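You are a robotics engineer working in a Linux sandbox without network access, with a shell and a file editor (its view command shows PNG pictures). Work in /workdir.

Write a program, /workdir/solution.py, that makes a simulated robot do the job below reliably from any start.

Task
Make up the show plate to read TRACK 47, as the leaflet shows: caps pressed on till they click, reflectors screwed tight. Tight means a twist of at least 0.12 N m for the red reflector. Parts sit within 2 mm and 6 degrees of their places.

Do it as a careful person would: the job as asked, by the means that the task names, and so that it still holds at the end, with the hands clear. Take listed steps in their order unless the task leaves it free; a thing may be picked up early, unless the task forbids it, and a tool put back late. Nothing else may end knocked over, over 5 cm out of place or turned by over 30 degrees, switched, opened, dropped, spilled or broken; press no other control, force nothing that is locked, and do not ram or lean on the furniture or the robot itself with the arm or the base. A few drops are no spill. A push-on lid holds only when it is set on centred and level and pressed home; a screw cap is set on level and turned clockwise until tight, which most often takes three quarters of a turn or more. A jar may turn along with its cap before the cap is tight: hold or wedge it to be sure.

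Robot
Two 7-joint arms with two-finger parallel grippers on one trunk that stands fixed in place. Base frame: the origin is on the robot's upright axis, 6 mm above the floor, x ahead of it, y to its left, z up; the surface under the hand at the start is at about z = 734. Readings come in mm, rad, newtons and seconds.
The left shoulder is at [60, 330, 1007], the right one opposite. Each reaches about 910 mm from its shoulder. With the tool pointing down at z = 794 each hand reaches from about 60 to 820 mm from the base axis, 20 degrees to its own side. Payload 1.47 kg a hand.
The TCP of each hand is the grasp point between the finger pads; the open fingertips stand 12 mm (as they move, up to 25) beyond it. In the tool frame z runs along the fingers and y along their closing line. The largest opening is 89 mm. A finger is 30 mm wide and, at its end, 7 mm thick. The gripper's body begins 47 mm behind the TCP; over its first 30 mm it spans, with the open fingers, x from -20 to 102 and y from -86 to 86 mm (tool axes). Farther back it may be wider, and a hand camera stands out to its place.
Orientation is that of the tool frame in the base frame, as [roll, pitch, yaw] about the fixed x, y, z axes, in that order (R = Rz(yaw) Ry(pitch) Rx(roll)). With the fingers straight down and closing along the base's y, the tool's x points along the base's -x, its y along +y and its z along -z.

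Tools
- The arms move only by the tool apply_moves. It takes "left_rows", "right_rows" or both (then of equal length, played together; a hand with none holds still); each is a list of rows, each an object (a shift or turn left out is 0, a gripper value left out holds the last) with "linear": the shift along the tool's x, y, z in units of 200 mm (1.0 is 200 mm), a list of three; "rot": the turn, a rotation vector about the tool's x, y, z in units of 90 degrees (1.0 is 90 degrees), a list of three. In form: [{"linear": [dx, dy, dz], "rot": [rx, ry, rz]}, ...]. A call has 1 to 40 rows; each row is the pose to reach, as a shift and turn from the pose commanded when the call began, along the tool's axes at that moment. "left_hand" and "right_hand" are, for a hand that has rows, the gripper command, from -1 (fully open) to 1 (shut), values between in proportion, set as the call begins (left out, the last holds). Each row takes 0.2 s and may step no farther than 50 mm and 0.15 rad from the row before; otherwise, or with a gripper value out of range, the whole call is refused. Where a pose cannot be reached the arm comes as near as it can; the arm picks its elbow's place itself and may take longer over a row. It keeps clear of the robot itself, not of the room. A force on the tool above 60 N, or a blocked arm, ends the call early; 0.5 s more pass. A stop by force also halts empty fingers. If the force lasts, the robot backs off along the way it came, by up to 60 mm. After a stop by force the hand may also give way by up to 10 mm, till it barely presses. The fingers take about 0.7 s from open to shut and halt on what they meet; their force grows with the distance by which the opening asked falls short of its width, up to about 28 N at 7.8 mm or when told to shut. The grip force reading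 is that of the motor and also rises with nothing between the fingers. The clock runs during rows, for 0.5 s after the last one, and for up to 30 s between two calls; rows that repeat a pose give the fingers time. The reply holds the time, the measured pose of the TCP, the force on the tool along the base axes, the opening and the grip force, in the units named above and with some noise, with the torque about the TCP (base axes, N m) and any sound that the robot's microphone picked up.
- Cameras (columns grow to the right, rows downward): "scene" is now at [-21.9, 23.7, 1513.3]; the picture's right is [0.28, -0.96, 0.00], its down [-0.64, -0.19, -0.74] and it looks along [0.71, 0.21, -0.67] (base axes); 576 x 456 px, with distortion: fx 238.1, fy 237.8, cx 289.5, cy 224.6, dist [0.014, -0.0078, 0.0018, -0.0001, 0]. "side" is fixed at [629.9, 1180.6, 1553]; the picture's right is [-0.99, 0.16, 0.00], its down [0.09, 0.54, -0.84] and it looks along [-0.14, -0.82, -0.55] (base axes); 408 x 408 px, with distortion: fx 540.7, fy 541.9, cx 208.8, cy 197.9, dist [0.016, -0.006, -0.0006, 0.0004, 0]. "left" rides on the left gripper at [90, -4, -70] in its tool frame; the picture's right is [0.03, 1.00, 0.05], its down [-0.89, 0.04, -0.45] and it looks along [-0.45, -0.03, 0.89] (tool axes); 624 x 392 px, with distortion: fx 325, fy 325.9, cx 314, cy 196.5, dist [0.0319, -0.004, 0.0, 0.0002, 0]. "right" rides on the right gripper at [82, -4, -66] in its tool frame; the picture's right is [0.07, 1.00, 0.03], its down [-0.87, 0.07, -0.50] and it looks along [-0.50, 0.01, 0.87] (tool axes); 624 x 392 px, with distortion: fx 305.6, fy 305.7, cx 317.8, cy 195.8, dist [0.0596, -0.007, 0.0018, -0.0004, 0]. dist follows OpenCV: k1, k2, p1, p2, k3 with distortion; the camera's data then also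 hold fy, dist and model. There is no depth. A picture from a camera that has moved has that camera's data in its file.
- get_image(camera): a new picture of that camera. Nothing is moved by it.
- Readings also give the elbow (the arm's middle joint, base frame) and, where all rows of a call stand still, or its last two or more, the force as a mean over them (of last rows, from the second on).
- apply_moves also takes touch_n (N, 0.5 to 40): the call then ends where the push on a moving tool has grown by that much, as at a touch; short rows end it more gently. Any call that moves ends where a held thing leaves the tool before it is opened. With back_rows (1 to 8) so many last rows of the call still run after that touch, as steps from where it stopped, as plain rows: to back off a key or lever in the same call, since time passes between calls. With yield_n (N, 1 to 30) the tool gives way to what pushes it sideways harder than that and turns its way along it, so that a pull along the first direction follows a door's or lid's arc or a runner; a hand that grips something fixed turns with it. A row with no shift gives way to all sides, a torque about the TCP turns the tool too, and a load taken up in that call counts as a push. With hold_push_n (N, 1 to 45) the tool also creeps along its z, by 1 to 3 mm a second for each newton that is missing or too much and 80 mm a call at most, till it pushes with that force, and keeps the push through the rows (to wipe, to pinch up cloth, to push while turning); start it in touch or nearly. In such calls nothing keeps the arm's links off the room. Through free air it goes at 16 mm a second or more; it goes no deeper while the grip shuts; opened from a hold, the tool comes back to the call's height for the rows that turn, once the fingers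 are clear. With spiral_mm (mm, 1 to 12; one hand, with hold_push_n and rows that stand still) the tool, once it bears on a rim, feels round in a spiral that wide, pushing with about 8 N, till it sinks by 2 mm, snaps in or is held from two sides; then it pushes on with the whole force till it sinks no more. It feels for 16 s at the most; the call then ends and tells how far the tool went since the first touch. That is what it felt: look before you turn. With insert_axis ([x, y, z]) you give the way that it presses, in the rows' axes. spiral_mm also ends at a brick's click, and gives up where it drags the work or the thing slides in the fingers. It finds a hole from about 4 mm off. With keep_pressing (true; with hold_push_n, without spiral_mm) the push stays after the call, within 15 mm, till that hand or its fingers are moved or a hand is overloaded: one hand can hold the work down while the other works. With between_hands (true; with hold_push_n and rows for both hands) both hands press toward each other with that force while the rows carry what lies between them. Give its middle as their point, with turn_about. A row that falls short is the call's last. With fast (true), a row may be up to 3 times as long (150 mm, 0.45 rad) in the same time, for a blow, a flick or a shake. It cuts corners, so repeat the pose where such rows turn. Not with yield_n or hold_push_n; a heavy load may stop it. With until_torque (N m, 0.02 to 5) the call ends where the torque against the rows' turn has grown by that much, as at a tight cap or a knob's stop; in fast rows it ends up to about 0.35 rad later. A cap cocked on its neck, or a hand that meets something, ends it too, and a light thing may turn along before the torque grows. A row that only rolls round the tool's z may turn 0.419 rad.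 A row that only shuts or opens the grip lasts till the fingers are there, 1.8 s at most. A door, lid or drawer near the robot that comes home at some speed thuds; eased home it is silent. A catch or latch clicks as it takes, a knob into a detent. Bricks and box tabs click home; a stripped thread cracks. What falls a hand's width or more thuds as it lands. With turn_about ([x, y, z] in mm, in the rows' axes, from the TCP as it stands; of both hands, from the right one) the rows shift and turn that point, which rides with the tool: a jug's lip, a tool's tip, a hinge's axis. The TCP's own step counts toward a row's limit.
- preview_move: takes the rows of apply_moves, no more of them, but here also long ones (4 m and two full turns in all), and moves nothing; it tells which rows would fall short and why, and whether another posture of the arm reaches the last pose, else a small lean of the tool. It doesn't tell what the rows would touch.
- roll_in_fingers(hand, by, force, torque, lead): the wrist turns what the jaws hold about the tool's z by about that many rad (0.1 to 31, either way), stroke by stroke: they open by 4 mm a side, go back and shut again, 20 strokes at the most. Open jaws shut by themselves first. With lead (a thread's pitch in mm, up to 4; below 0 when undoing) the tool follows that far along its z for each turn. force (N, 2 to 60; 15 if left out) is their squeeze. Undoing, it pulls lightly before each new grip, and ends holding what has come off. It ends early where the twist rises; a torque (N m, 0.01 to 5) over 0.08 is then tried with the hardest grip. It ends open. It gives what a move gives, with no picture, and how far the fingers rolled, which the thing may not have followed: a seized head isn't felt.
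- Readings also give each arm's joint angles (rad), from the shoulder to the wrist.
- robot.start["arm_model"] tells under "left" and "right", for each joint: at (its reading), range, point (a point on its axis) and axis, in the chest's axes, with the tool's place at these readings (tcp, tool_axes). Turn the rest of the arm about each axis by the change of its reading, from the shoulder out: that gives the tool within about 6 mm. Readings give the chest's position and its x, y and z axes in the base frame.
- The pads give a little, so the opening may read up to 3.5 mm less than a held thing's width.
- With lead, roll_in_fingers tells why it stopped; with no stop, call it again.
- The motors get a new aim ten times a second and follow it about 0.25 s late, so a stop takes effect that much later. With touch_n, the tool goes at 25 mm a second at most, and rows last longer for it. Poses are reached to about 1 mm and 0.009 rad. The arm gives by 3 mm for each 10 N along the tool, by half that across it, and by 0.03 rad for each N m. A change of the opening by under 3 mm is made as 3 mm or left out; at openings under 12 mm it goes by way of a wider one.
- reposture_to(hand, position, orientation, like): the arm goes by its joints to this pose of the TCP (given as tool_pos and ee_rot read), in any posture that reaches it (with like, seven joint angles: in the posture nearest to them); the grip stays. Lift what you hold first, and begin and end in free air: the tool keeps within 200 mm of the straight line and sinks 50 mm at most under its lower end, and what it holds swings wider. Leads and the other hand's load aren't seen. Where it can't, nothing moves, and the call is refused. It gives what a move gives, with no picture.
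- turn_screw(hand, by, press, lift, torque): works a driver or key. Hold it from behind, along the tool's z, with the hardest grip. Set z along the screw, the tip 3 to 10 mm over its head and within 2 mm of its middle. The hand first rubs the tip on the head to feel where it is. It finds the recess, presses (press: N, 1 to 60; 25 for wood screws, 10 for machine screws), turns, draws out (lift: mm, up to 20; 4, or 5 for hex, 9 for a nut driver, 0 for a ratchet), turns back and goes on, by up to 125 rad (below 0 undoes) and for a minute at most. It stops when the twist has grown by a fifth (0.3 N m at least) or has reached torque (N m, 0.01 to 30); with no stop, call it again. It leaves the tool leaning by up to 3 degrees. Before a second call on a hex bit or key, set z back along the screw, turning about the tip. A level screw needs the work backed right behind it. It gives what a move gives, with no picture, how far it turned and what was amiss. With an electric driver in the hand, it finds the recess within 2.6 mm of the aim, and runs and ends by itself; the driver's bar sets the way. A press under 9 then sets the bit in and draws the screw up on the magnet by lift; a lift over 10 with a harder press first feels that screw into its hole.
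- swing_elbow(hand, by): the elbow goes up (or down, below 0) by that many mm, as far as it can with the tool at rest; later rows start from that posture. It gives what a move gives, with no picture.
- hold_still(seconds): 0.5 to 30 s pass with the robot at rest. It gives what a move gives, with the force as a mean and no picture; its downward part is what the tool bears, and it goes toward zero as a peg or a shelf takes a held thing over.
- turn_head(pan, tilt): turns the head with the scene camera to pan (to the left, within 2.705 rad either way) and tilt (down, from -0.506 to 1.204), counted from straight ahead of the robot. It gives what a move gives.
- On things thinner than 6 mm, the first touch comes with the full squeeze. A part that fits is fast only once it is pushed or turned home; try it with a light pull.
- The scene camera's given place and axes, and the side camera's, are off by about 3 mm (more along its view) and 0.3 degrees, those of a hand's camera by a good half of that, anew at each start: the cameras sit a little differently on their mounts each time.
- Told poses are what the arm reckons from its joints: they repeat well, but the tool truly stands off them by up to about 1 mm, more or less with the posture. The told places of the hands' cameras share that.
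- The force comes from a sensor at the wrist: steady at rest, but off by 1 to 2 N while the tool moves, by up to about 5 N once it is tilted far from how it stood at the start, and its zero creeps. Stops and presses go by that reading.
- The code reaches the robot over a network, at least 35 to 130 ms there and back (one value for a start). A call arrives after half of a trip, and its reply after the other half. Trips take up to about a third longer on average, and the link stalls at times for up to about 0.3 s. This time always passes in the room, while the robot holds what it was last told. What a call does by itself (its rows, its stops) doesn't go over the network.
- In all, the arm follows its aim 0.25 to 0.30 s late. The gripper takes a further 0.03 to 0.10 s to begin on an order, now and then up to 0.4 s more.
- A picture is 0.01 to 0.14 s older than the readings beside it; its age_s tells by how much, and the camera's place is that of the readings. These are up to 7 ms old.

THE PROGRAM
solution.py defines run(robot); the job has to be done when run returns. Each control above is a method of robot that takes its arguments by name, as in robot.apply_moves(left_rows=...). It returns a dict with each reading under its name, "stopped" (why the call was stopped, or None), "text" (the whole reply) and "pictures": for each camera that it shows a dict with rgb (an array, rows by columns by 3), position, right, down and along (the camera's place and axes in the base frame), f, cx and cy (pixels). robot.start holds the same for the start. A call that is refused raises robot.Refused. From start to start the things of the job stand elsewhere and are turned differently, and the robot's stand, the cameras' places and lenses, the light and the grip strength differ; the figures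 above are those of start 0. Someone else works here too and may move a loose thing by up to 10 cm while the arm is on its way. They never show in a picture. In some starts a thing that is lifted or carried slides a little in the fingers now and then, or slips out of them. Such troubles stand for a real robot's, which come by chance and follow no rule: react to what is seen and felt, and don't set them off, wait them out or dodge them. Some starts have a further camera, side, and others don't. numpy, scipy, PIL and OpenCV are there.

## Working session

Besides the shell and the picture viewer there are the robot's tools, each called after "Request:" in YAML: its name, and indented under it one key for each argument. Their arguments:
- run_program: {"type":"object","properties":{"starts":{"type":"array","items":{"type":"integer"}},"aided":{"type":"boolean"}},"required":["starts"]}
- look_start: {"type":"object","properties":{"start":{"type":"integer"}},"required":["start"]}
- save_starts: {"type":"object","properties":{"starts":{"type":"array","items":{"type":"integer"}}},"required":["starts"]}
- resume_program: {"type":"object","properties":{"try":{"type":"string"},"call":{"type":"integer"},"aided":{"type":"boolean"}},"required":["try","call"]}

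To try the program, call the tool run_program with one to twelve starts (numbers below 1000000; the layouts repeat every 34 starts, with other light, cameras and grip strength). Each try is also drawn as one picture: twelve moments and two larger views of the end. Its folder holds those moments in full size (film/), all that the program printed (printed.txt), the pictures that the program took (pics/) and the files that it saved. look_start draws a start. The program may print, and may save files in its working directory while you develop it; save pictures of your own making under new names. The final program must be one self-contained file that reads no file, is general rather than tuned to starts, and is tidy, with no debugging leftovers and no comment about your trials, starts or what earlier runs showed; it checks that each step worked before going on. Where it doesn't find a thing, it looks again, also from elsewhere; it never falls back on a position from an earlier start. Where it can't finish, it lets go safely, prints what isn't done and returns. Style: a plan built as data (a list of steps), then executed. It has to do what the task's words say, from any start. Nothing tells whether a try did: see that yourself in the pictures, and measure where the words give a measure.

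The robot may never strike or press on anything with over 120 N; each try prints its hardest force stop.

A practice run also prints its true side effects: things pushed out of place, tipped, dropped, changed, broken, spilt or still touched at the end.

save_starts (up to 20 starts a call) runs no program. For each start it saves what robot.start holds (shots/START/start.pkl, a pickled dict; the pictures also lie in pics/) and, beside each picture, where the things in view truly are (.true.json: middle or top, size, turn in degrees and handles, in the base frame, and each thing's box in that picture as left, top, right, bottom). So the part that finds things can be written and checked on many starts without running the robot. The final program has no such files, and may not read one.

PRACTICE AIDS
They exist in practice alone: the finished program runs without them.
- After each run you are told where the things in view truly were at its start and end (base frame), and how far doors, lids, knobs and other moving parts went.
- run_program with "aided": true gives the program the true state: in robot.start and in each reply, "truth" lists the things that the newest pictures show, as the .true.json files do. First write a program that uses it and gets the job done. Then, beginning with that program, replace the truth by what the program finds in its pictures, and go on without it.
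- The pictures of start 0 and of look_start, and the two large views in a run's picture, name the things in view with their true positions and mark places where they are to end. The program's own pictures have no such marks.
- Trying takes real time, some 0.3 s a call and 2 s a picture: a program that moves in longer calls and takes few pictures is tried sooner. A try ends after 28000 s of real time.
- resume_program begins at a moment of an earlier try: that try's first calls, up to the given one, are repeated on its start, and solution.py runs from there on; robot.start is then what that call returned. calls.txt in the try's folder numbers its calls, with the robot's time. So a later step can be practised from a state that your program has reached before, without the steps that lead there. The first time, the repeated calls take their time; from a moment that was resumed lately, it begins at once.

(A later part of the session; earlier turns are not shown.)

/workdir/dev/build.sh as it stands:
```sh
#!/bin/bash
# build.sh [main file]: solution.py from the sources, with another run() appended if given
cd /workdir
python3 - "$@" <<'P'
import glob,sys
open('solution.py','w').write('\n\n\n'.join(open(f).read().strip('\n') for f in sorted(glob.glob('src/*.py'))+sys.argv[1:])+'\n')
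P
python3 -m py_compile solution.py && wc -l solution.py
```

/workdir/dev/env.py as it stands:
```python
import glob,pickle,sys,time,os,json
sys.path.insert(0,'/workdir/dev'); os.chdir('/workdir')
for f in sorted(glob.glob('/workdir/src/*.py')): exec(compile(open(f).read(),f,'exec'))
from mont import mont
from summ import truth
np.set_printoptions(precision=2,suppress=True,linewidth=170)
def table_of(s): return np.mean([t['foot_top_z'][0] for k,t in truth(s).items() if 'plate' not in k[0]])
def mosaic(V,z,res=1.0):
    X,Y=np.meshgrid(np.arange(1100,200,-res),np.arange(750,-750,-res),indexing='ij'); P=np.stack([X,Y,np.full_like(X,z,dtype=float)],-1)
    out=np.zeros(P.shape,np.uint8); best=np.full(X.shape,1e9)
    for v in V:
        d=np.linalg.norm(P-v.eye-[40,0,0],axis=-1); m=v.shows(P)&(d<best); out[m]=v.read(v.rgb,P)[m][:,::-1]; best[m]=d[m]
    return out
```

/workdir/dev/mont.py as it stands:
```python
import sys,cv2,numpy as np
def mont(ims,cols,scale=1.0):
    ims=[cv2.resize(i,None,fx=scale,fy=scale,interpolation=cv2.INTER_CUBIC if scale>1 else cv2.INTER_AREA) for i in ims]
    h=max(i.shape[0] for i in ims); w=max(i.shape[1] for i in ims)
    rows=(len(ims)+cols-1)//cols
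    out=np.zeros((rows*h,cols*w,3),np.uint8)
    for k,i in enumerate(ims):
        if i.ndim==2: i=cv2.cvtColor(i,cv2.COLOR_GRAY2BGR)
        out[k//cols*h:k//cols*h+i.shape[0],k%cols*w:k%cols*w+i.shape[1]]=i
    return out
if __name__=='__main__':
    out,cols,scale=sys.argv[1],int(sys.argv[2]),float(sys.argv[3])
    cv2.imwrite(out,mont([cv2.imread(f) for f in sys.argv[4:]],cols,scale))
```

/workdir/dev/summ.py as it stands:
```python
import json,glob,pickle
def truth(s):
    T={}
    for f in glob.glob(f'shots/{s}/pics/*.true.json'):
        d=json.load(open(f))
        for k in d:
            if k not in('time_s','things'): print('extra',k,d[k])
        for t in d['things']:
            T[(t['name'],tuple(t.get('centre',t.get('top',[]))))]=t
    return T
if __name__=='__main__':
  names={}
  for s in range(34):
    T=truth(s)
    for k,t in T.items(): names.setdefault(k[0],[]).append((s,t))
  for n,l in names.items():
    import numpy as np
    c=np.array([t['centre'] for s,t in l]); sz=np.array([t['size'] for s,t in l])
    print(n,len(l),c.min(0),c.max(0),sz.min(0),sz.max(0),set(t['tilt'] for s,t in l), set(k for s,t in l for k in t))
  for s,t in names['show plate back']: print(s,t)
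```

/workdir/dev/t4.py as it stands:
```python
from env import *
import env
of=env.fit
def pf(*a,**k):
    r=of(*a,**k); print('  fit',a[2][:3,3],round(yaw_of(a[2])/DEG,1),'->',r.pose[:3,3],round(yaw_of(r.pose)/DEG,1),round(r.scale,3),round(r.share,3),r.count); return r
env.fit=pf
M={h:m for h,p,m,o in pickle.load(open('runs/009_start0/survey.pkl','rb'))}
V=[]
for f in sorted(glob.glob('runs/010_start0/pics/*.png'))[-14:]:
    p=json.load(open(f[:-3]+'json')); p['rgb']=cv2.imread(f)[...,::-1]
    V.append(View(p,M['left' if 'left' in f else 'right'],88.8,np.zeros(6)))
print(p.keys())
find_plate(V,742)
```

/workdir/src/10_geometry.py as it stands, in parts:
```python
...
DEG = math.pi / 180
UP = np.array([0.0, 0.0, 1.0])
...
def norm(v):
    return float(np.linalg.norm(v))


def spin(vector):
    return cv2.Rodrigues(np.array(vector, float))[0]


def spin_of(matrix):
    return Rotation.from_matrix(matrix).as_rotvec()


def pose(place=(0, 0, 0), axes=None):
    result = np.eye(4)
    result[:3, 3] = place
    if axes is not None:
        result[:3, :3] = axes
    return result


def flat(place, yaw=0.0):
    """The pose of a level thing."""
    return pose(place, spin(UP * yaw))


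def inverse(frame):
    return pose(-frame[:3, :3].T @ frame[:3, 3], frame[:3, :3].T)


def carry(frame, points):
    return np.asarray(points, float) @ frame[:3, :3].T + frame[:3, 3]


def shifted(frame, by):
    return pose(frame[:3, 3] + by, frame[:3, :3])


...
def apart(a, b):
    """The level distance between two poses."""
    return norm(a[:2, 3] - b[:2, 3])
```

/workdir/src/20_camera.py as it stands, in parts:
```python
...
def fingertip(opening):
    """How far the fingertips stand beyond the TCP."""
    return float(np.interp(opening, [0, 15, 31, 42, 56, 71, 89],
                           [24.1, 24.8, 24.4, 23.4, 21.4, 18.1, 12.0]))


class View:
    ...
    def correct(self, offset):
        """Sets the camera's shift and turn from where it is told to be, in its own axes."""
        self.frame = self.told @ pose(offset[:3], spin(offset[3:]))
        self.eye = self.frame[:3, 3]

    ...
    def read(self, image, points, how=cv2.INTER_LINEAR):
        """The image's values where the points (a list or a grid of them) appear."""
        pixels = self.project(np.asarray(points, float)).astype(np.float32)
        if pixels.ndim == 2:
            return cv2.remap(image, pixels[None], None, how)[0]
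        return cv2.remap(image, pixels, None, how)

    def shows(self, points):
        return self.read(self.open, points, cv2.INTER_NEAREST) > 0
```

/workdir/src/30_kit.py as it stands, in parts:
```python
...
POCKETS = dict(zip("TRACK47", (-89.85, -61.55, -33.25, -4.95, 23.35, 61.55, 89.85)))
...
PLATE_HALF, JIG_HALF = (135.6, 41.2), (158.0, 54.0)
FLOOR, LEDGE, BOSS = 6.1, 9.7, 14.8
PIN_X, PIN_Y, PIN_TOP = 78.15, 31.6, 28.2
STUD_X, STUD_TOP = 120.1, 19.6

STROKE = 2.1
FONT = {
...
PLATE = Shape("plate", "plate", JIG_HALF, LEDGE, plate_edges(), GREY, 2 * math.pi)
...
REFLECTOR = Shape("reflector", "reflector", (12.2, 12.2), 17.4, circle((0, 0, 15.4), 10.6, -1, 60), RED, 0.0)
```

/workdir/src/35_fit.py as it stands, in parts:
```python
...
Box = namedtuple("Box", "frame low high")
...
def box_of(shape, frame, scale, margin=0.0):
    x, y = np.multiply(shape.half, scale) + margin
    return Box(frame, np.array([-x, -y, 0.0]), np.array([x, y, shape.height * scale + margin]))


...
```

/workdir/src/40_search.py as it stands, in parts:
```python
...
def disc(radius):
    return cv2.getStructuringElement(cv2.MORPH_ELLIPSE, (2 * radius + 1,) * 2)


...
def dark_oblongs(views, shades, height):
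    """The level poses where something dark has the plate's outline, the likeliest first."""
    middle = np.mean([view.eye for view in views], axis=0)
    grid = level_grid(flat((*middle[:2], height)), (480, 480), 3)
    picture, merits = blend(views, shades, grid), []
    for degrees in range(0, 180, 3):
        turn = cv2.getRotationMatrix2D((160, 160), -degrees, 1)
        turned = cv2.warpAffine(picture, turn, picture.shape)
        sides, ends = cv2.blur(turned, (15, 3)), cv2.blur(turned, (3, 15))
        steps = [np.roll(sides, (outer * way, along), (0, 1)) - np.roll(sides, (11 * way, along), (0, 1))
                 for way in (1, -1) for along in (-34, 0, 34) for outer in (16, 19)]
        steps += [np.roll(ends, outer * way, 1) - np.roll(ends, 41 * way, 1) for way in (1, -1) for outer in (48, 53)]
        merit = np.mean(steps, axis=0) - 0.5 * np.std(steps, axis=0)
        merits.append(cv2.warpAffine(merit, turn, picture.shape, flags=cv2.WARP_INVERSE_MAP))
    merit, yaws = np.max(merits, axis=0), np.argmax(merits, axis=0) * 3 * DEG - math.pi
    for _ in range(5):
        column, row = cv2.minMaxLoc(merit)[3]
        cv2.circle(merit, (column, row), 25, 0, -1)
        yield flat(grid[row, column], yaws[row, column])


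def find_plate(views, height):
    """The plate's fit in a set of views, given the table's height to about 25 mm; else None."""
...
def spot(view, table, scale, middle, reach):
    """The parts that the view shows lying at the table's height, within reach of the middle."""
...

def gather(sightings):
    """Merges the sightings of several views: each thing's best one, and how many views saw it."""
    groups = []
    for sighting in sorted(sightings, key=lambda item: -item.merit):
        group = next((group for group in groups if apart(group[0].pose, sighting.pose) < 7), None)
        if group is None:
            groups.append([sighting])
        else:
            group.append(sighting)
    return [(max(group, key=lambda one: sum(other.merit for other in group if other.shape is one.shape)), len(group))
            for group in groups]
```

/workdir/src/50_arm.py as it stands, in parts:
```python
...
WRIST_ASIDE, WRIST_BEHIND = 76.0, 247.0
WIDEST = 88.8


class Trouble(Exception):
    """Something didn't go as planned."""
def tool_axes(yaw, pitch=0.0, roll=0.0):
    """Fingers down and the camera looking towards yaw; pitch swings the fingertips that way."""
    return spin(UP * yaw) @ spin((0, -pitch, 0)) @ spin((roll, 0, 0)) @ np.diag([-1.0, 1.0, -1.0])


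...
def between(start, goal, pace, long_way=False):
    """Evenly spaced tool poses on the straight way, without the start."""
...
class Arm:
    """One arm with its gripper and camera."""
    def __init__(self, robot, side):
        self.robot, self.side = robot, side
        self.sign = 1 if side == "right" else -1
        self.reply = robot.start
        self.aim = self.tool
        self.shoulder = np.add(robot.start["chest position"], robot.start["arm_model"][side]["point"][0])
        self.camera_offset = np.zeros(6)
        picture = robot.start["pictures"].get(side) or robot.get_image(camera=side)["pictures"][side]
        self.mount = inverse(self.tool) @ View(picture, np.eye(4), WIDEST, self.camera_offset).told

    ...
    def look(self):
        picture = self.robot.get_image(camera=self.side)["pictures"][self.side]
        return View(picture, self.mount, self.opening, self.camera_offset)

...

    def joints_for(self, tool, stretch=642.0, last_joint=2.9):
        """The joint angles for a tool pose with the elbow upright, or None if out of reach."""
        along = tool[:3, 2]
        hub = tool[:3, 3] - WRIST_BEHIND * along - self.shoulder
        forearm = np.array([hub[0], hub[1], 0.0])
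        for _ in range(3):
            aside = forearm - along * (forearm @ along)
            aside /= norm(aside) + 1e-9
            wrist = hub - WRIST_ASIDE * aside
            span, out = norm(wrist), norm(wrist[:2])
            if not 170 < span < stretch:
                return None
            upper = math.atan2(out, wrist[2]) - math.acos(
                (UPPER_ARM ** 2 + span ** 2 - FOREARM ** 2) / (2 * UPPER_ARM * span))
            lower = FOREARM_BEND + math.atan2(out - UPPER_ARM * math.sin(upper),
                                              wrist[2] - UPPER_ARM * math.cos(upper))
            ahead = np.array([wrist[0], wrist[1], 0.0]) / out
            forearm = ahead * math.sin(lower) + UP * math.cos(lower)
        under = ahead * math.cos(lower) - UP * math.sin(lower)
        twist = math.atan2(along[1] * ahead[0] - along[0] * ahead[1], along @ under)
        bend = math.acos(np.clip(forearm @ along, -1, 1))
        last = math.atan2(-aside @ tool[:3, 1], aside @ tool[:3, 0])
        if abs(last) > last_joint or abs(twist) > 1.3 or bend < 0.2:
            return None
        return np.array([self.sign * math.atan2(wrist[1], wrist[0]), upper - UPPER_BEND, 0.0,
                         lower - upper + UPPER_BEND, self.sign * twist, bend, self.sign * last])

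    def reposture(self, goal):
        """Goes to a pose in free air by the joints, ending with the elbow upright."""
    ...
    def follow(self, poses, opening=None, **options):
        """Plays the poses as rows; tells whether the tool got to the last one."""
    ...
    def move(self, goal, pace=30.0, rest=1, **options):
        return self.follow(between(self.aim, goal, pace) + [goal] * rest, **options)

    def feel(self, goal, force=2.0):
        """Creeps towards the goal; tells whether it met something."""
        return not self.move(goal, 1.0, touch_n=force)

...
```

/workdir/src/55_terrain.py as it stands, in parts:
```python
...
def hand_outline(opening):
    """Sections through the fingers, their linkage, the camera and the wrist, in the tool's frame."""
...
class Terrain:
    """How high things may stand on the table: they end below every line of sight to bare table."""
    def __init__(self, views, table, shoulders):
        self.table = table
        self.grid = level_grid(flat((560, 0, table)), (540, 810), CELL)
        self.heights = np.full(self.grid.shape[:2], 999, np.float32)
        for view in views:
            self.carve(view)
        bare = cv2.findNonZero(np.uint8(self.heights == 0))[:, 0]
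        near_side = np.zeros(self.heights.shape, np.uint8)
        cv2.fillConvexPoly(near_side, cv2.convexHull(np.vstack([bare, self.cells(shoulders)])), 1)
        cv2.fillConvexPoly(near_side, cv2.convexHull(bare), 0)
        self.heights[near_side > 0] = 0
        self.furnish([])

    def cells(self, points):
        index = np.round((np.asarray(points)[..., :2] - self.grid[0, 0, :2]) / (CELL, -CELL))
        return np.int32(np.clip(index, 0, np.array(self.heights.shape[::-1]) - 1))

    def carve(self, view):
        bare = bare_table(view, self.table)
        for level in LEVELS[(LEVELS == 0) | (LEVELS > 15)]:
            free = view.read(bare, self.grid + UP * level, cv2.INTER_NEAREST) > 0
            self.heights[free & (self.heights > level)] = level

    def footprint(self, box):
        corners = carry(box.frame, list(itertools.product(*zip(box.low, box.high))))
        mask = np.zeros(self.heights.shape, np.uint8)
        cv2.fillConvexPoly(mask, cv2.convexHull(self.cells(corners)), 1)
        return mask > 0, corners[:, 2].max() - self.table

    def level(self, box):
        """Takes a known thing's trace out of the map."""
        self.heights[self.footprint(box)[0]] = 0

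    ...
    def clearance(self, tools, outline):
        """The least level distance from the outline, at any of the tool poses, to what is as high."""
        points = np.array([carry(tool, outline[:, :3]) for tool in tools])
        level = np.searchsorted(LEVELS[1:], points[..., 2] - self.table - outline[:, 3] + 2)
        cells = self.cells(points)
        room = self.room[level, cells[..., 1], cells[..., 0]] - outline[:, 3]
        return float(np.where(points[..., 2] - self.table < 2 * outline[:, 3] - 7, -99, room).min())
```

View /workdir/dev/m1.png

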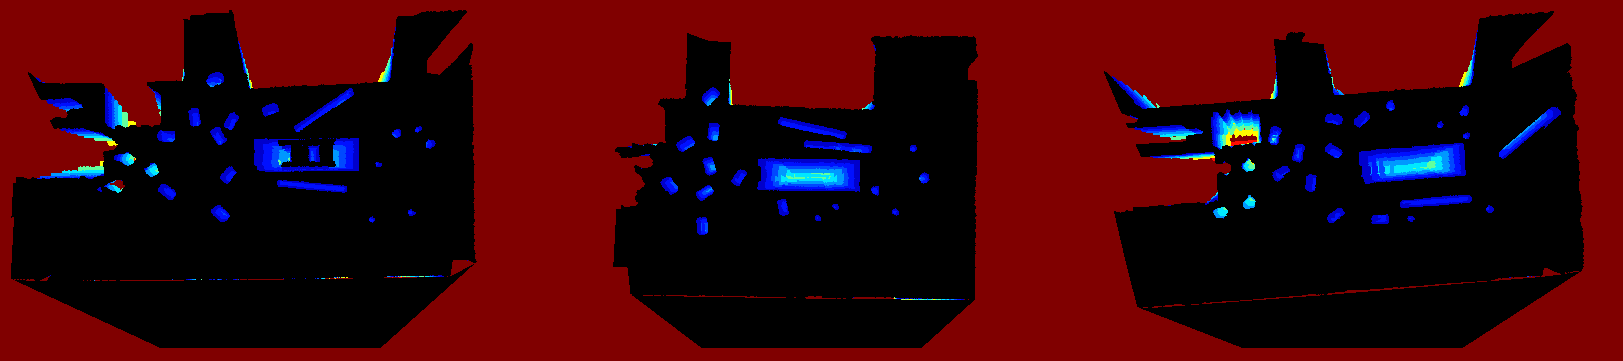

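```bash
cd /workdir && python3 - <<'E'
s=open('src/40_search.py').read()
s=s.replace("""        merit = np.mean(steps, axis=0) - 0.5 * np.std(steps, axis=0)
""","""        merit = np.mean(1 - np.exp(-3 * np.array(steps)), axis=0)
""")
open('src/40_search.py','w').write(s)
s=open('src/55_terrain.py').read()
s=s.replace("""        near_side = np.zeros(self.heights.shape, np.uint8)
        cv2.fillConvexPoly(near_side, cv2.convexHull(np.vstack([bare, self.cells(shoulders)])), 1)
        cv2.fillConvexPoly(near_side, cv2.convexHull(bare), 0)
        self.heights[near_side > 0] = 0
""","""        before_table = self.hull(np.vstack([bare, self.cells(shoulders)])) & ~self.hull(bare)
        self.heights[cv2.dilate(cv2.erode(np.uint8(before_table), disc(2)), disc(8)) > 0] = 0
""")
s=s.replace("""    def carve(self""","""    def hull(self, cells):
        return cv2.fillConvexPoly(np.zeros(self.heights.shape, np.uint8), cv2.convexHull(cells), 1) > 0

    def carve(self""")
s=s.replace("""        mask = np.zeros(self.heights.shape, np.uint8)
        cv2.fillConvexPoly(mask, cv2.convexHull(self.cells(corners)), 1)
        return mask > 0, corners""","""        return self.hull(self.cells(corners)), corners""")
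open('src/55_terrain.py','w').write(s)
E
cat > src/60_grips.py <<'E'
# ---------------------------------------------------------------- grips

# hold: the tool's pose in the part's frame; width: the part's between the pads; gap: the opening
# before the fingers shut.
Grip = namedtuple("Grip", "hold width gap")

GRIP_HEIGHT = {"tile": 4.5, "rail": 5.0, "cap": 4.0, "reflector": 8.5}


def sole(tool, opening):
    """The height of the fingertips' lowest corner."""
    return carry(tool, [(x, side * (opening / 2 + 7), fingertip(opening))
                        for x in (-15, 15) for side in (1, -1)])[:, 2].min()


def make_grip(width, height, yaw, pitch=0.0, roll=0.0, along=0.0):
    """A grip with the fingertips at a height, moved along the part's x from its middle."""
    axes, gap = tool_axes(yaw, pitch, roll), width + (7 if roll and width < 30 else 14)
    corner = math.copysign(max(0.0, 15 - 5.3 / math.tan(2 * abs(pitch) + 1e-6)), pitch)
    hold = pose((along, 0, 0) - axes @ (corner, 0, fingertip(width) - 2), axes)
    return Grip(shifted(hold, UP * (height - min(sole(hold, width), sole(hold, gap)))), width, gap)


def seating_grips(shape, scale):
    """The upright grips with which a part can be put in its place on the plate."""
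    height = GRIP_HEIGHT[shape.kind] * scale
    if shape.kind == "tile":
        middle = POCKETS[shape.name[-1]] * scale
        past_pin = middle - math.copysign(PIN_X * scale, middle)
        along = math.copysign(max(0.0, 20 - abs(past_pin)), past_pin)
        return [make_grip(TILE_BODY * scale, height, yaw, along=along) for yaw in (0, math.pi)]
    yaws = (0, math.pi) if shape.period else np.arange(24) * 15 * DEG
    return [make_grip(2 * shape.half[1] * scale, height, yaw) for yaw in yaws]


def fetching_grips(shape, scale):
    """All grips, leaning ones too, that will do to move a part to a handier place."""
    if shape.kind == "tile":
        ways = [(width, yaw + flip, 0) for width, yaw in ((TILE_BODY, 0), (2 * shape.half[0], 90 * DEG))
                for flip in (0, math.pi)]
    elif shape.kind == "rail":
        ways = [(2 * shape.half[1], yaw, along) for yaw in (0, math.pi) for along in (0, -45, 45, -88, 88)]
    else:
        ways = [(2 * shape.half[1], yaw, 0) for yaw in np.arange(24) * 15 * DEG]
    rolls = np.array([0, -6, 6, -11, 11, -16, 16] if shape.period else [0]) * DEG
    height = 5.0 if shape is REFLECTOR else 1.2
    return [make_grip(width * scale, height, yaw, pitch * DEG, roll, along * scale)
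            for width, yaw, along in ways for pitch in range(-48, 49, 8) for roll in rolls
            if abs(roll) * (width + 14) < 10]
E
sed -i 's/^STROKE = 2.1/TILE_BODY, STROKE = 42.6, 2.1/' src/30_kit.py
cat > src/70_bench.py <<'E'
# ---------------------------------------------------------------- getting about the table

CARRY_HEIGHT = 42.0


class Thing:
    """A part of the kit, and where it was last seen."""

    def __init__(self, shape, frame):
        self.shape, self.pose, self.seated = shape, frame, False


class Bench:
    """The arms, what they know about the table, and how they move over it."""

    def __init__(self, robot):
        self.robot = robot
        self.arms = [Arm(robot, side) for side in ("left", "right")]
        self.plates, self.scale = {}, 1.0
        self.things, self.terrain = [], None

    @property
    def plate(self):
        return self.plates[self.arms[0]]

    def furnish(self, without=None):
        """Tells the terrain about the plate and the parts."""
        def block(x, y, half_x, half_y, top):
            return Box(self.plate, self.scale * np.array([x - half_x, y - half_y, 0]),
                       self.scale * np.array([x + half_x, y + half_y, top]))

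        self.terrain.furnish(
            [block(0, 0, *JIG_HALF, 3.4), block(0, 0, PLATE_HALF[0] + 7, PLATE_HALF[1] + 7, LEDGE)]
            + [block(x, y, 2.5, 2.5, PIN_TOP) for x in (-PIN_X, PIN_X) for y in (-PIN_Y, PIN_Y)]
            + [block(x, 0, 7, 7, STUD_TOP) for x in (-STUD_X, STUD_X)]
            + [box_of(thing.shape, thing.pose, self.scale) for thing in self.things if thing is not without])

    def route(self, arm, goal, outline):
        """Tool poses that lead to the goal within the arm's reach and clear of things; else None."""
        need = min(8, *(self.terrain.clearance([end], outline) - 3 for end in (arm.aim, goal)))
        pulls = ((0, 0), (70, 0), (0, 70), (70, 70), (170, 0), (0, 170), (170, 170))
        for pull, lift, long_way in itertools.product(pulls, (0, 40, 120), (False, True)):
            first, last = (shifted(end, (-back, 0, lift)) for end, back in zip((arm.aim, goal), pull))
            poses = between(arm.aim, first, 25) + between(first, last, 25, long_way) + between(last, goal, 25)
            if (all(arm.joints_for(tool, slack=True) is not None for tool in poses[1:])
                    and self.terrain.clearance(poses, outline) >= need):
                return poses
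        return None

    def travel(self, arm, goal, opening=None, load=None):
        """Takes the hand to the goal; load is the outline of what it holds."""
        outline = [hand_outline(width) for width in (arm.opening, opening) if width is not None]
        poses = self.route(arm, goal, np.vstack(outline + ([] if load is None else [load])))
        if poses is None:
            raise Trouble(f"the {arm.side} hand finds no free way")
        if not arm.follow(poses, opening):
            raise Trouble(f"the {arm.side} hand was stopped on its way ({arm.reply['stopped'] or 'out of reach'})")

    def park(self, arm):
        if norm(arm.aim[:3, 3] - arm.home[:3, 3]) > 10:
            self.furnish()
            self.travel(arm, arm.home)
            arm.reposture(arm.home)

    def give_way_to(self, arm):
        for other in self.arms:
            if other is not arm:
                self.park(other)

    def viewpoint(self, arm, place, height, turn):
        """A free tool pose at the height from which the camera has the place in view; else None."""
        bearing = arm.bearing(place)
        axes, inward = tool_axes(bearing + math.pi + turn), spin(UP * bearing) @ (-1, 0, 0)
        tool = pose(place + UP * height - axes[:, 0] * (arm.mount[0, 3] - 0.3 * (height + 70)), axes)
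        for pull in range(0, 260, 15):
            goal = shifted(tool, inward * pull)
            if arm.joints_for(goal) is not None and self.terrain.clearance([goal], hand_outline(WIDEST)) > 12:
                return goal
        return None

    def overview(self, arm, shift):
        """Pictures of the arm's half of the table, from well above all that stands on it."""
        views = []
        for x, out, yaw, pitch in ((400, 300, 30, -8), (470, 70, 90, -17), (660, 70, 90, -17), (650, 120, 5, 0),
                                   (690, 300, 25, -5), (690, 300, 90, -5), (560, 300, 90, -5)):
            arm.move(pose((x + shift, -arm.sign * out, arm.home[2, 3]),
                          tool_axes(-arm.sign * yaw * DEG, pitch * DEG)), 40)
            views.append(arm.look())
        arm.move(arm.home, 40)
        return views

    def touch_table(self, arm, goal):
        """Lowers the fingertips to what lies under the goal; tells its height."""
        down = shifted(goal, UP * (self.terrain.table - sole(goal, arm.opening)))
        if arm.move(shifted(down, UP * 5), 5, rest=0, touch_n=3):
            arm.feel(shifted(down, -UP * 8))
        return sole(arm.tool, arm.opening)

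    def calibrate(self, arm, views):
        """Measures the plate and the camera's seat in the arm's own reckoning; adds to its views."""
        self.give_way_to(arm)
        for turn, height in ((2.3, 150), (1.55, 70), (0.5, 150), (-0.4, 70), (-1.55, 70), (-2.3, 150)):
            goal = self.viewpoint(arm, self.plate[:3, 3], height, arm.sign * turn)
            if goal is not None:
                self.travel(arm, goal)
                views.append(arm.look())
        places = [carry(self.plate, (x, y, CARRY_HEIGHT + 25)) for y in range(-80, -260, -20) for x in (0, -40, 40)]
        goals = [pose(place, tool_axes(-arm.sign * 90 * DEG)) for place in places]
        goal = max(goals, key=lambda tool: min(15, self.terrain.clearance(
            [shifted(tool, -UP * CARRY_HEIGHT)], hand_outline(20))))
        self.travel(arm, goal, 20)
        table = self.touch_table(arm, goal)
        arm.move(goal)
        guess = shifted(self.plate, UP * (table - self.plate[2, 3]))
        found = max((fit(views, PLATE, guess @ flat((0, 0, 0), turn), self.scale, (5, 5, 0), (0.002, 0.002, 0.02),
                         (9, 7, 5, 3, 2, 1.5, 1.5), stretch=0.02, calibrate=True) for turn in (0, math.pi)),
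                    key=lambda result: result.share)
        if found.share < 0.35:
            raise Trouble(f"the {arm.side} camera can't make out the plate")
        self.plates[arm], arm.camera_offset = found.pose, found.offset
        for view in views:
            view.correct(found.offset)
        return found.scale

    def map_table(self, views):
        self.terrain = Terrain(views, self.plate[2, 3], [arm.shoulder for arm in self.arms])
        self.terrain.level(box_of(PLATE, self.plate, self.scale, 8))
        for thing in self.things:
            self.terrain.level(box_of(thing.shape, thing.pose, self.scale, 12))
        self.furnish()

    def survey(self):
        """Finds the plate, the parts and the free room between them."""
        for arm in self.arms:
            arm.reposture(arm.home)
        views = {arm: [] for arm in self.arms}
        for shift in (0, -80):
            for arm in self.arms:
                views[arm] += self.overview(arm, shift)
            found = find_plate(sum(views.values(), []), TABLE_NEAR)
            if found:
                break
        else:
            raise Trouble("the back plate is nowhere to be seen")
        self.plates, self.scale = dict.fromkeys(self.arms, found.pose), found.scale
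        self.map_table(sum(views.values(), []))
        self.scale = float(np.mean([self.calibrate(arm, views[arm]) for arm in self.arms[::-1]]))
        views = sum(views.values(), [])
        self.things = [Thing(shape, frame) for shape, frame in find_parts(views, self.plate[2, 3], self.scale)]
        self.map_table(views)
E
python3 - <<'E'
s=open('/workdir/src/50_arm.py').read()
s=s.replace("def joints_for(self, tool, stretch=642.0, last_joint=2.9):","def joints_for(self, tool, slack=False):")
s=s.replace('''or None if out of reach."""
''','''or None if out of reach.

        Goals are planned without slack, so that they can still be corrected.
        """
        stretch, last_joint = (645, 2.95) if slack else (639, 2.8)
''')
s=s.replace("""        self.camera_offset = np.zeros(6)
""","""        self.home = pose((270, -self.sign * 300, TABLE_NEAR + 270), tool_axes(-self.sign * 90 * DEG))
        self.camera_offset = np.zeros(6)
""")
s=s.replace("WIDEST = 88.8\n","WIDEST = 88.8\nTABLE_NEAR = 740.0\n")
open('/workdir/src/50_arm.py','w').write(s)
s=open('/workdir/src/40_search.py').read()
a=s.index("def gather(")
s=s[:a]+'''def find_parts(views, table, scale):
    """The shapes and poses of the parts on which the views agree."""
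    parts = []
    sightings = [sighting for view in views for sighting in spot(view, table, scale, view.eye, 360)]
    for shape, frame, _ in sorted(sightings, key=lambda sighting: -sighting.merit):
        if all(apart(frame, other) > 12 for _, other in parts):
            nearest = sorted((view for view in views if view.shows([frame[:3, 3]])[0]),
                             key=lambda view: norm(view.eye - frame[:3, 3]))[:5]
            found = fit(nearest, shape, frame, scale, (2, 2, 0.5), (0, 0, 0.03 * bool(shape.period)), (3, 2, 1.5))
            if found.share > 0.45:
                parts.append((shape, found.pose))
    return parts
'''
open('/workdir/src/40_search.py','w').write(s)
E
cat > dev/dbg.py <<'E'
import pickle as _pk, traceback as _tb
np.set_printoptions(precision=2, suppress=True, linewidth=200)
_LOG = open('log.txt', 'w')
def log(*a):
    print(*a, file=_LOG, flush=True)
def P6(T):
    return f"{np.round(T[:3,3],2)} {np.round(Rotation.from_matrix(T[:3,:3]).as_euler('xyz')/DEG,1)}"
class Rec:
    def __init__(self, robot):
        self.r = robot; self.Refused = robot.Refused; self.start = robot.start
        self.calls = [('start', {}, self.strip(robot.start))]
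    def strip(self, rep):
        rep = dict(rep); rep['pictures'] = {c: {k: v for k, v in p.items() if k != 'rgb'} for c, p in rep.get('pictures', {}).items()}
        return rep
    def __getattr__(self, name):
        def call(**k):
            try:
                rep = getattr(self.r, name)(**k)
            except self.Refused as e:
                self.calls.append((name, k, str(e))); log('  REFUSED', name, e); raise
            self.calls.append((name, k, self.strip(rep)))
            n = len(self.calls) - 1
            if name == 'get_image':
                log(f'   #{n} pic')
            else:
                s = k.get('hand') or ('left' if 'left_rows' in k else 'right')
                odd = [l for l in rep['text'].split('\n') if not l.startswith(('time_s', 'left_', 'right_', 'chest', 'head'))]
                o = {a: (round(b, 2) if isinstance(b, float) else b) for a, b in k.items() if 'rows' not in a and a not in ('position', 'orientation', 'like', 'hand')}
                if s + '_tool_pos' in rep:
                    log(f"   #{n} {rep['time_s']} {name[:5]} {s[0]} {len(k.get(s+'_rows',[]))} {o or ''} {rep[s+'_tool_pos']} F{rep[s+'_force']} Tz{rep[s+'_ft_torque'][2]} w{rep[s+'_grip_width']} q3={rep[s+'_joint angles'][2]}", ' | '.join(odd))
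            return rep
        return call
_fit = fit
def fit(views, shape, guess, *a, **k):
    r = _fit(views, shape, guess, *a, **k)
    who = _tb.extract_stack(limit=2)[0].name
    if who not in ('spot', 'find_plate'):
        log(f"  fit[{who}] {shape.name} share {r.share:.2f}/{r.count} d {P6(inverse(guess) @ r.pose)} at {np.round(r.pose[:3,3],1)} s{r.scale:.4f}", np.round(r.offset*[1,1,1,1e3,1e3,1e3],1) if k.get('calibrate') else '')
    return r
_run = run
def run(robot):
    rec = Rec(robot)
    try:
        _run(rec)
    finally:
        _pk.dump(rec.calls, open('calls.pkl', 'wb'))
E
cat > dev/main_x.py <<'E'
def run(robot):
    import pickle
    b=Bench(robot); b.survey()
    for t in b.things: log(t.shape.name,P6(t.pose))
    for a in b.arms: b.park(a)
    pickle.dump(dict(plates=[b.plates[a] for a in b.arms],off=[a.camera_offset for a in b.arms],scale=b.scale,things=[(t.shape.name,t.pose) for t in b.things],h=b.terrain.heights),open('state.pkl','wb'))
E
dev/build.sh dev/main_x.py dev/dbg.py; cd dev; python3 t4.py
```

```text
993 solution.py
dict_keys(['position', 'right', 'down', 'along', 'f', 'cx', 'cy', 'fy', 'dist', 'model', 'age_s', 'rgb'])
  fit [172.05 105.46 738.  ] -90.0 -> [174.03 108.54 739.83] -88.9 0.952 0.098 1523
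  fit [172.05 309.46 732.  ] -90.0 -> [170.02 306.59 733.83] -88.9 0.932 0.101 1212
  fit [583.05  36.46 736.  ] -90.0 -> [585.99  38.45 736.74] -89.5 1.017 0.316 2845
```

Request:
run_program:
  starts: [1]
  aided: true

```text
start 1: the program crashed; ended at 52 s after 33 calls; force stops 0; side effects: none; picture: runs/012_start1/film.png
truly, at the start (base frame, mm): letter t tile middle [427.0, 360.0, 736.0], turned 143.0 degrees; letter r tile middle [406.0, 266.0, 736.0], turned 77.0 degrees; letter a tile middle [424.0, 105.0, 736.0], turned -141.0 degrees; letter c tile middle [708.0, 352.0, 736.0], turned -28.0 degrees; letter k tile middle [586.0, 399.0, 736.0], turned 4.0 degrees; figure four tile middle [682.0, 185.0, 736.0], turned -79.0 degrees; figure seven tile middle [738.0, 250.0, 736.0], turned 150.0 degrees; clamp rail middle [665.0, 30.0, 736.0], turned -83.0 degrees; clamp rail middle [763.0, 5.0, 736.0], turned 92.0 degrees; black push cap middle [553.0, -280.0, 737.0], turned -169.0 degrees; black push cap middle [815.0, -238.0, 737.0], turned -152.0 degrees; black push cap middle [698.0, -105.0, 737.0], turned 129.0 degrees; black push cap middle [462.0, -211.0, 737.0], turned 52.0 degrees; red reflector middle [683.0, -345.0, 739.0], turned 37.0 degrees; red reflector middle [580.0, -225.0, 739.0], turned 152.0 degrees; show plate back middle [585.0, 10.0, 746.0], turned -90.0 degrees
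truly, at the end (base frame, mm): letter t tile middle [427.0, 360.0, 736.0], turned 143.0 degrees; letter r tile middle [406.0, 266.0, 736.0], turned 77.0 degrees; letter a tile middle [424.0, 105.0, 736.0], turned -141.0 degrees; letter c tile middle [708.0, 352.0, 736.0], turned -28.0 degrees; letter k tile middle [586.0, 399.0, 736.0], turned 4.0 degrees; figure four tile middle [682.0, 185.0, 736.0], turned -79.0 degrees; figure seven tile middle [738.0, 250.0, 736.0], turned 150.0 degrees; clamp rail middle [665.0, 30.0, 736.0], turned -83.0 degrees; clamp rail middle [763.0, 5.0, 736.0], turned 92.0 degrees; black push cap middle [553.0, -280.0, 737.0], turned -169.0 degrees; black push cap middle [698.0, -105.0, 737.0], turned 129.0 degrees; black push cap middle [462.0, -211.0, 737.0], turned 52.0 degrees; red reflector middle [683.0, -345.0, 739.0], turned 37.0 degrees; red reflector middle [580.0, -225.0, 739.0], turned 152.0 degrees; figure one tile middle [506.0, 255.0, 736.0], turned -84.0 degrees; purple bolt pot middle [521.0, 436.0, 758.0], turned -139.0 degrees
Traceback (most recent call last):
  File "solution.py", line 991, in run
    _run(rec)
    ~~~~^^^^^
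  File "solution.py", line 942, in run
    b=Bench(robot); b.survey()
                    ~~~~~~~~^^
  File "solution.py", line 934, in survey
    self.scale = float(np.mean([self.calibrate(arm, views[arm]) for arm in self.arms[::-1]]))
                                ~~~~~~~~~~~~~~^^^^^^^^^^^^^^^^^
  File "solution.py", line 892, in calibrate
    self.travel(arm, goal)
    ~~~~~~~~~~~^^^^^^^^^^^
  File "solution.py", line 844, in travel
    raise Trouble(f"the {arm.side} hand was stopped on its way ({arm.reply['stopped'] or 'out of reach'})")
<run_path>.Trouble: the right hand was stopped on its way (stopped in row 3 (right hand): the arm was blocked; the commanded pose is now the measured one)
```

```bash
cd /workdir && grep -v pic runs/012_start1/log.txt | cut -c1-260; python3 -c "
import pickle,numpy as np
C=pickle.load(open('runs/012_start1/calls.pkl','rb'))
for c in C[-2:]: print(c[2]['right_joint angles'],c[2]['right_ee_rot'],c[2]['right_elbow'])
for r in C[-1][1]['right_rows'][:4]: print(np.round(r['linear'],3),np.round(r['rot'],3))
print(len(C[-1][1]['right_rows']), [j for j in C[0][2]['arm_model']['right']['range']])
"
```

```text
   #1 2.5 repos l 0  [270.2, 300.4, 1009.7] F[0.4, 0.0, -0.3] Tz-0.01 w88.8 q3=0.002 
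   #2 4.7 repos r 0  [270.4, -300.5, 1010.2] F[-0.3, 0.1, -0.5] Tz0.0 w88.8 q3=0.005 
   #3 7.6 apply l 11  [400.1, 300.0, 1009.7] F[-0.5, 0.2, 0.4] Tz0.01 w88.8 q3=-0.361 left joints allow a turn about the tool's z of: [1.92, -6.283]
   #5 10.7 apply l 11  [469.7, 69.7, 1009.6] F[-0.5, 0.0, -0.3] Tz0.01 w88.8 q3=-0.086 left joints allow a turn about the tool's z of: [1.745, -4.189]
   #7 12.9 apply l 6  [660.0, 70.3, 1010.1] F[-0.2, 0.0, -0.3] Tz0.0 w88.8 q3=-0.115 left joints allow a turn about the tool's z of: [1.745, -4.538]
   #9 16.8 apply l 15  [650.3, 119.7, 1009.7] F[-0.2, 0.4, 0.1] Tz-0.01 w88.8 q3=0.005 left joints allow a turn about the tool's z of: [0.349, -6.109]
   #11 18.9 apply l 6  [689.2, 300.4, 1009.9] F[-0.3, 0.6, 0.1] Tz0.0 w88.8 q3=-0.065 left joints allow a turn about the tool's z of: [0.349, -5.934]
   #13 22.2 apply l 12  [689.9, 300.2, 1009.7] F[-0.3, -0.1, -0.4] Tz0.0 w88.8 q3=-0.257 left joints allow a turn about the tool's z of: [1.571, -4.887]
   #15 24.1 apply l 5  [559.4, 299.3, 1009.9] F[-0.3, 0.4, -0.2] Tz-0.02 w88.8 q3=-0.258 left joints allow a turn about the tool's z of: [1.396, -4.538]
   #17 26.9 apply l 9  [270.0, 299.7, 1009.6] F[-0.4, 0.1, 0.0] Tz-0.01 w88.8 q3=-0.089 left joints allow a turn about the tool's z of: [3.491, -6.109]
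   #18 29.7 apply r 11  [400.3, -299.5, 1009.9] F[-0.9, 0.6, -0.1] Tz0.01 w88.8 q3=-0.36 right joints allow a turn about the tool's z of: [6.283, -1.92]
   #20 32.8 apply r 11  [470.2, -69.7, 1009.7] F[-0.3, 0.3, -0.6] Tz-0.01 w88.8 q3=-0.087 right joints allow a turn about the tool's z of: [4.189, -1.745]
   #22 35.0 apply r 6  [660.2, -70.0, 1010.1] F[-0.4, -0.3, -0.4] Tz-0.02 w88.8 q3=-0.115 right joints allow a turn about the tool's z of: [4.538, -1.745]
   #24 38.8 apply r 15  [649.9, -120.4, 1010.0] F[-0.6, 0.3, -0.4] Tz0.01 w88.8 q3=0.012 right joints allow a turn about the tool's z of: [6.109, -0.349]
   #26 41.0 apply r 6  [690.2, -300.2, 1009.5] F[-0.7, 0.2, -0.5] Tz0.01 w88.8 q3=-0.058 right joints allow a turn about the tool's z of: [5.934, -0.349]
   #28 44.3 apply r 12  [690.1, -299.8, 1010.0] F[-0.4, 0.4, -0.3] Tz0.01 w88.8 q3=-0.255 right joints allow a turn about the tool's z of: [4.887, -1.571]
   #30 46.1 apply r 5  [560.2, -300.2, 1009.5] F[-0.4, 0.1, 0.0] Tz0.0 w88.8 q3=-0.257 right joints allow a turn about the tool's z of: [4.538, -1.396]
   #32 48.6 apply r 9  [306.4, -300.3, 1008.1] F[-0.6, 0.5, -0.2] Tz0.01 w88.8 q3=-0.124 right joints allow a turn about the tool's z of: [6.109, -3.316] | the right forearm leant on something, up to 33 N | stops so far: 1 | stopped in row 9 (right hand): the 
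   #33 52.2 apply r 20  [311.1, -295.8, 1006.4] F[-0.6, 0.5, -0.3] Tz0.01 w88.8 q3=-0.119 right joints allow a turn about the tool's z of: [6.109, -3.316] | the right forearm leant on something, up to 20 N | stops so far: 2 | stopped in row 3 (right hand): the
[0.281, -0.831, -0.124, 2.588, -0.086, 1.379, -1.356] [3.14, -0.009, 1.569] [-112.9, -387.0, 1243.0]
[0.291, -0.813, -0.119, 2.583, -0.084, 1.363, -1.36] [3.138, -0.005, 1.587] [-108.0, -387.2, 1246.1]
[0. 0. 0.] [0. 0. 0.]
[0.084 0.083 0.036] [ 0.     0.    -0.046]
[0.169 0.166 0.071] [ 0.     0.    -0.092]
[0.253 0.249 0.107] [ 0.     0.    -0.138]
20 [[-3.05433, 3.05433], [-2.02458, 2.05949], [-3.05433, 3.05433], [-0.05236, 3.15905], [-3.05433, 3.05433], [-1.65806, 3.10669], [-3.05433, 3.05433]]
```

```bash
cd /workdir; python3 -c "
import pickle,numpy as np
C=pickle.load(open('runs/012_start1/calls.pkl','rb'))
for i,c in enumerate(C):
  if c[0]!='get_image' and (i<3 or i>17): print(i,c[2]['right_joint angles'],c[2]['right_tool_pos'],c[2]['right_elbow'])
print(C[0][2]['arm_model']['right'])
for s in range(34):
  d=pickle.load(open(f'shots/{s}/start.pkl','rb')); print(s,np.int32(d['right_tool_pos']),np.int32(d['right_elbow']),np.int32(d['left_tool_pos']),end=' | ' if s%2==0 else '\n')
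"
```

```text
0 [0.538, -0.087, -0.017, 2.037, -0.002, 1.192, -2.621] [450.2, -107.1, 1002.1] [82.9, -316.9, 1303.0]
1 [0.538, -0.087, -0.017, 2.037, -0.002, 1.192, -2.621] [450.3, -107.0, 1002.0] [82.9, -316.9, 1303.0]
2 [0.133, -0.97, 0.005, 2.646, 0.003, 1.468, -1.436] [270.4, -300.5, 1010.2] [-150.1, -358.1, 1216.1]
18 [0.457, -0.386, -0.36, 2.255, -0.049, 1.365, -2.475] [400.3, -299.5, 1009.9] [9.8, -375.1, 1297.1]
20 [0.543, -0.07, -0.087, 2.047, 0.304, 1.054, -1.25] [470.2, -69.7, 1009.7] [89.0, -318.0, 1303.0]
22 [0.386, 0.576, -0.115, 1.173, 0.36, 1.326, -1.356] [660.2, -70.0, 1010.1] [250.9, -259.1, 1224.1]
24 [0.333, 0.56, 0.012, 1.15, -0.005, 1.433, -2.71] [649.9, -120.4, 1010.0] [249.2, -264.1, 1227.0]
26 [0.061, 0.702, -0.058, 0.908, 0.077, 1.613, -2.695] [690.2, -300.2, 1009.5] [289.0, -319.0, 1197.0]
28 [0.171, 0.597, -0.255, 1.108, 0.232, 1.461, -1.637] [690.1, -299.8, 1010.0] [265.9, -308.1, 1221.1]
30 [0.267, 0.082, -0.257, 1.826, 0.117, 1.239, -1.597] [560.2, -300.2, 1009.5] [136.0, -322.9, 1295.0]
32 [0.281, -0.831, -0.124, 2.588, -0.086, 1.379, -1.356] [306.4, -300.3, 1008.1] [-112.9, -387.0, 1243.0]
33 [0.291, -0.813, -0.119, 2.583, -0.084, 1.363, -1.36] [311.1, -295.8, 1006.4] [-108.0, -387.2, 1246.1]
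{'at': [0.53704, -0.08814, -0.01745, 2.0375, -0.00192, 1.19223, -2.62183], 'range': [[-3.05433, 3.05433], [-2.02458, 2.05949], [-3.05433, 3.05433], [-0.05236, 3.15905], [-3.05433, 3.05433], [-1.65806, 3.10669], [-3.05433, 3.05433]], 'point': [[60.0, -330.0, 0.0], [60.0, -330.0, 0.0], [37.9, -343.2, 291.9], [83.3, -317.2, 296.5], [384.3, -144.9, 241.9], [384.3, -144.9, 241.9], [450.3, -107.1, 144.9]], 'axis': [[0.0, 0.0, 1.0], [-0.5116, 0.8592, 0.0], [-0.0756, -0.045, 0.9961], [-0.4966, 0.868, 0.0015], [0.8062, 0.4619, -0.3697], [-0.4971, 0.8677, -0.0002], [0.0, -0.0002, -1.0]], 'slides': [False, False, False, False, False, False, False], 'tcp': [450.3, -107.2, -4.9], 'tool_axes': [[-1.0, -0.0006, 0.0], [-0.0006, 1.0, -0.0002], [0.0, -0.0002, -1.0]]}
0 [ 594 -248  981] [ 182 -347 1278] [ 460  270 1009] | 1 [ 450 -107 1002] [  82 -316 1303] [ 414  205 1061]
2 [ 438 -147 1001] [  77 -368 1302] [ 374  271 1087] | 3 [ 466 -156 1068] [ 119 -403 1289] [ 412  209 1083]
4 [ 450 -196 1063] [ 113 -455 1271] [ 440  144 1005] | 5 [ 432 -164  992] [  72 -385 1299] [ 423  184 1020]
6 [ 452  -95 1054] [  84 -313 1303] [ 382  261 1092] | 7 [ 386  -63 1062] [  56 -334 1305] [ 407  219 1040]
8 [ 450 -103 1045] [  82 -318 1304] [463 263 991] | 9 [ 280 -523 1006] [ -27 -227 1273] [ 433  160 1069]
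10 [ 431 -166 1031] [  68 -388 1299] [444 126 999] | 11 [ 472 -249  991] [  93 -442 1280] [ 431  167 1013]
12 [ 441 -137 1051] [  77 -360 1302] [ 349  606 1085] | 13 [ 444 -130 1025] [  75 -342 1304] [ 444  296 1046]
14 [ 410 -213 1071] [  39 -422 1288] [ 429  172 1023] | 15 [ 406 -222 1040] [  41 -444 1281] [519 186 976]
16 [ 434 -159 1056] [  70 -383 1300] [432 163 995] | 17 [ 555 -250  986] [ 192 -476 1229] [467 259 999]
18 [ 462   -3 1031] [ 134 -276 1289] [ 426  314 1001] | 19 [ 397 -236 1062] [   3 -400 1290] [439 146 985]
20 [ 466 -259 1015] [  79 -439 1283] [ 423  187 1080] | 21 [ 429 -172 1047] [  45 -358 1303] [ 420  193 1019]
22 [ 422 -188 1081] [  57 -407 1294] [ 447  116 1037] | 23 [ 463 -287  986] [  65 -427 1288] [ 448  115 1047]
24 [ 420 -194 1073] [ 108 -479 1260] [ 419  196 1077] | 25 [ 387 -253 1091] [  85 -530 1226] [ 437  150 1024]
26 [ 405 -224 1065] [  40 -443 1280] [459 186 985] | 27 [ 440 -321 1061] [  24 -226 1283] [ 439  145 1055]
28 [ 439 -305 1002] [  60 -502 1250] [ 383   78 1080] | 29 [ 425 -183 1072] [  60 -403 1295] [ 470  252 1018]
30 [ 390  -30 1067] [  72 -316 1304] [ 402  300 1060] | 31 [ 435 -157 1012] [  72 -378 1300] [597 282 991]
32 [ 375 -112 1080] [  41 -377 1300] [432 166 996] | 33 [ 423 -287 1043] [  12 -407 1290] [491 614 999]
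```

```bash
cd /workdir && python3 dev/mont.py dev/m1.png 3 1.0 $(ls runs/012_start1/film/* | sed -n '8p;11p;12p')
```

```text
(no output)
```

View /workdir/dev/m1.png

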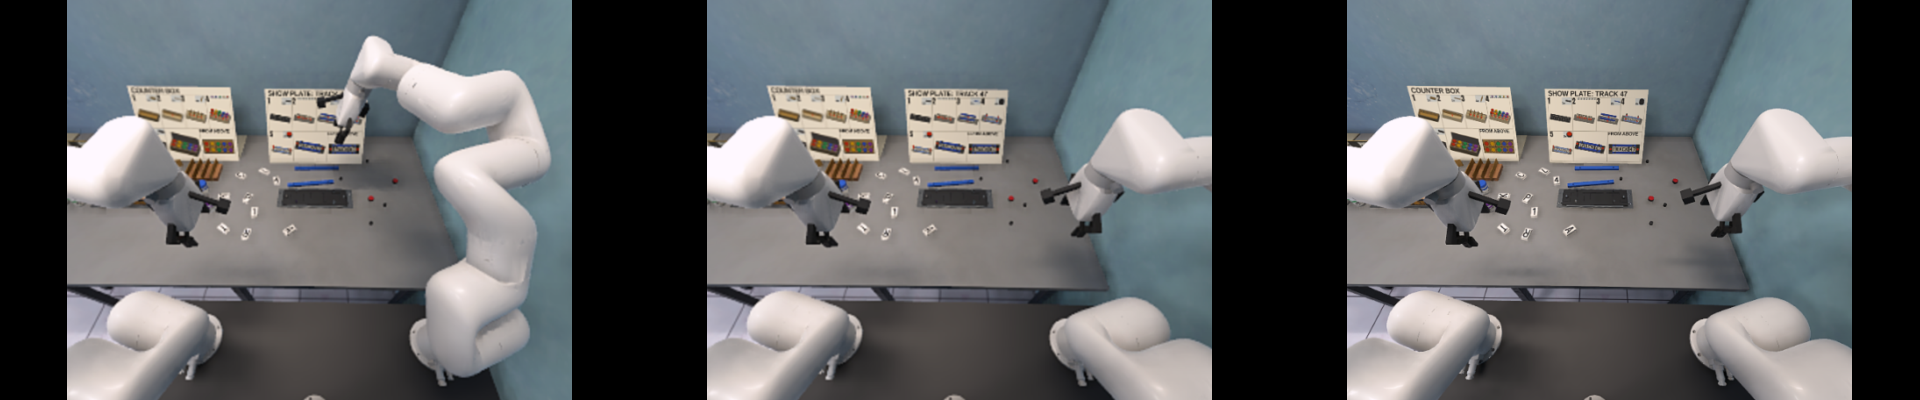

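```bash
cd /workdir/dev && cat > ik.py <<'E'
from env import *
def fk(m,q):
    T=np.eye(4); ax=[]; pt=[]
    for k in range(7):
        a=np.array(m['axis'][k]); p=np.array(m['point'][k]); a=a/norm(a)
        ax.append(T[:3,:3]@a); pt.append(carry(T,p)+[0,0,1007])
        R=spin(a*(q[k]-m['at'][k])); T=T@pose(p-R@p,R)
    tool=T@pose(m['tcp'],Rotation.from_matrix(np.array(m['tool_axes']).T).as_matrix()); tool[2,3]+=1007
    J=np.array([np.r_[np.cross(a,tool[:3,3]-p)/1000,a] for a,p in zip(ax,pt)]).T
    return tool,J,pt[3]
def track(m,q,poses,W=np.ones(7),null=None):
    q=np.array(q,float); E=[]
    for g in poses:
        for it in range(4):
            t,J,e=fk(m,q); d=np.r_[(g[:3,3]-t[:3,3])/1000,spin_of(g[:3,:3]@t[:3,:3].T)]
            Jp=W[:,None]*np.linalg.pinv(J*W); q+=Jp@d*(0.5 if it==0 else 1)
            if null is not None and it==0: q+=(np.eye(7)-Jp@J)@null(q)
        E.append(e)
    return q,np.array(E)
def tool_of(r,s): return pose(r[s+'_tool_pos'],Rotation.from_euler('xyz',r[s+'_ee_rot']).as_matrix())
if __name__=='__main__':
  C=pickle.load(open(sys.argv[1]+'/calls.pkl','rb')); prev=C[0][2]
  for i,c in enumerate(C):
    if c[0]=='apply_moves':
        s='left' if 'left_rows' in c[1] else 'right'; m=C[0][2]['arm_model'][s]
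        t=fk(m,prev[s+'_joint angles'])[0]
        P=[t@pose(np.array(r['linear'])*200,spin(np.array(r['rot'])*math.pi/2)) for r in c[1][s+'_rows']]
        q,E=track(m,prev[s+'_joint angles'],P)
        if s=='right': print(i,len(P),round(q[2],3),c[2][s+'_joint angles'][2],E[-1],c[2][s+'_elbow'])
    if c[0]!='get_image': prev=c[2]
E
python3 ik.py runs/012_start1
```

```text
18 11 -0.349 -0.36 [   8.26 -374.52 1296.76] [9.8, -375.1, 1297.1]
20 11 -0.101 -0.087 [  89.66 -317.77 1302.96] [89.0, -318.0, 1303.0]
22 6 -0.138 -0.115 [ 250.8  -257.13 1223.57] [250.9, -259.1, 1224.1]
24 15 0.026 0.012 [ 250.12 -264.55 1226.52] [249.2, -264.1, 1227.0]
26 6 -0.086 -0.058 [ 288.62 -317.3  1197.24] [289.0, -319.0, 1197.0]
28 12 -0.229 -0.255 [ 265.25 -309.69 1221.66] [265.9, -308.1, 1221.1]
30 5 -0.277 -0.257 [ 136.01 -322.62 1294.73] [136.0, -322.9, 1295.0]
32 9 -0.077 -0.124 [-145.06 -387.75 1214.93] [-112.9, -387.0, 1243.0]
33 20 0.001 -0.119 [ 247.9  -215.59 1207.56] [-108.0, -387.2, 1246.1]
```

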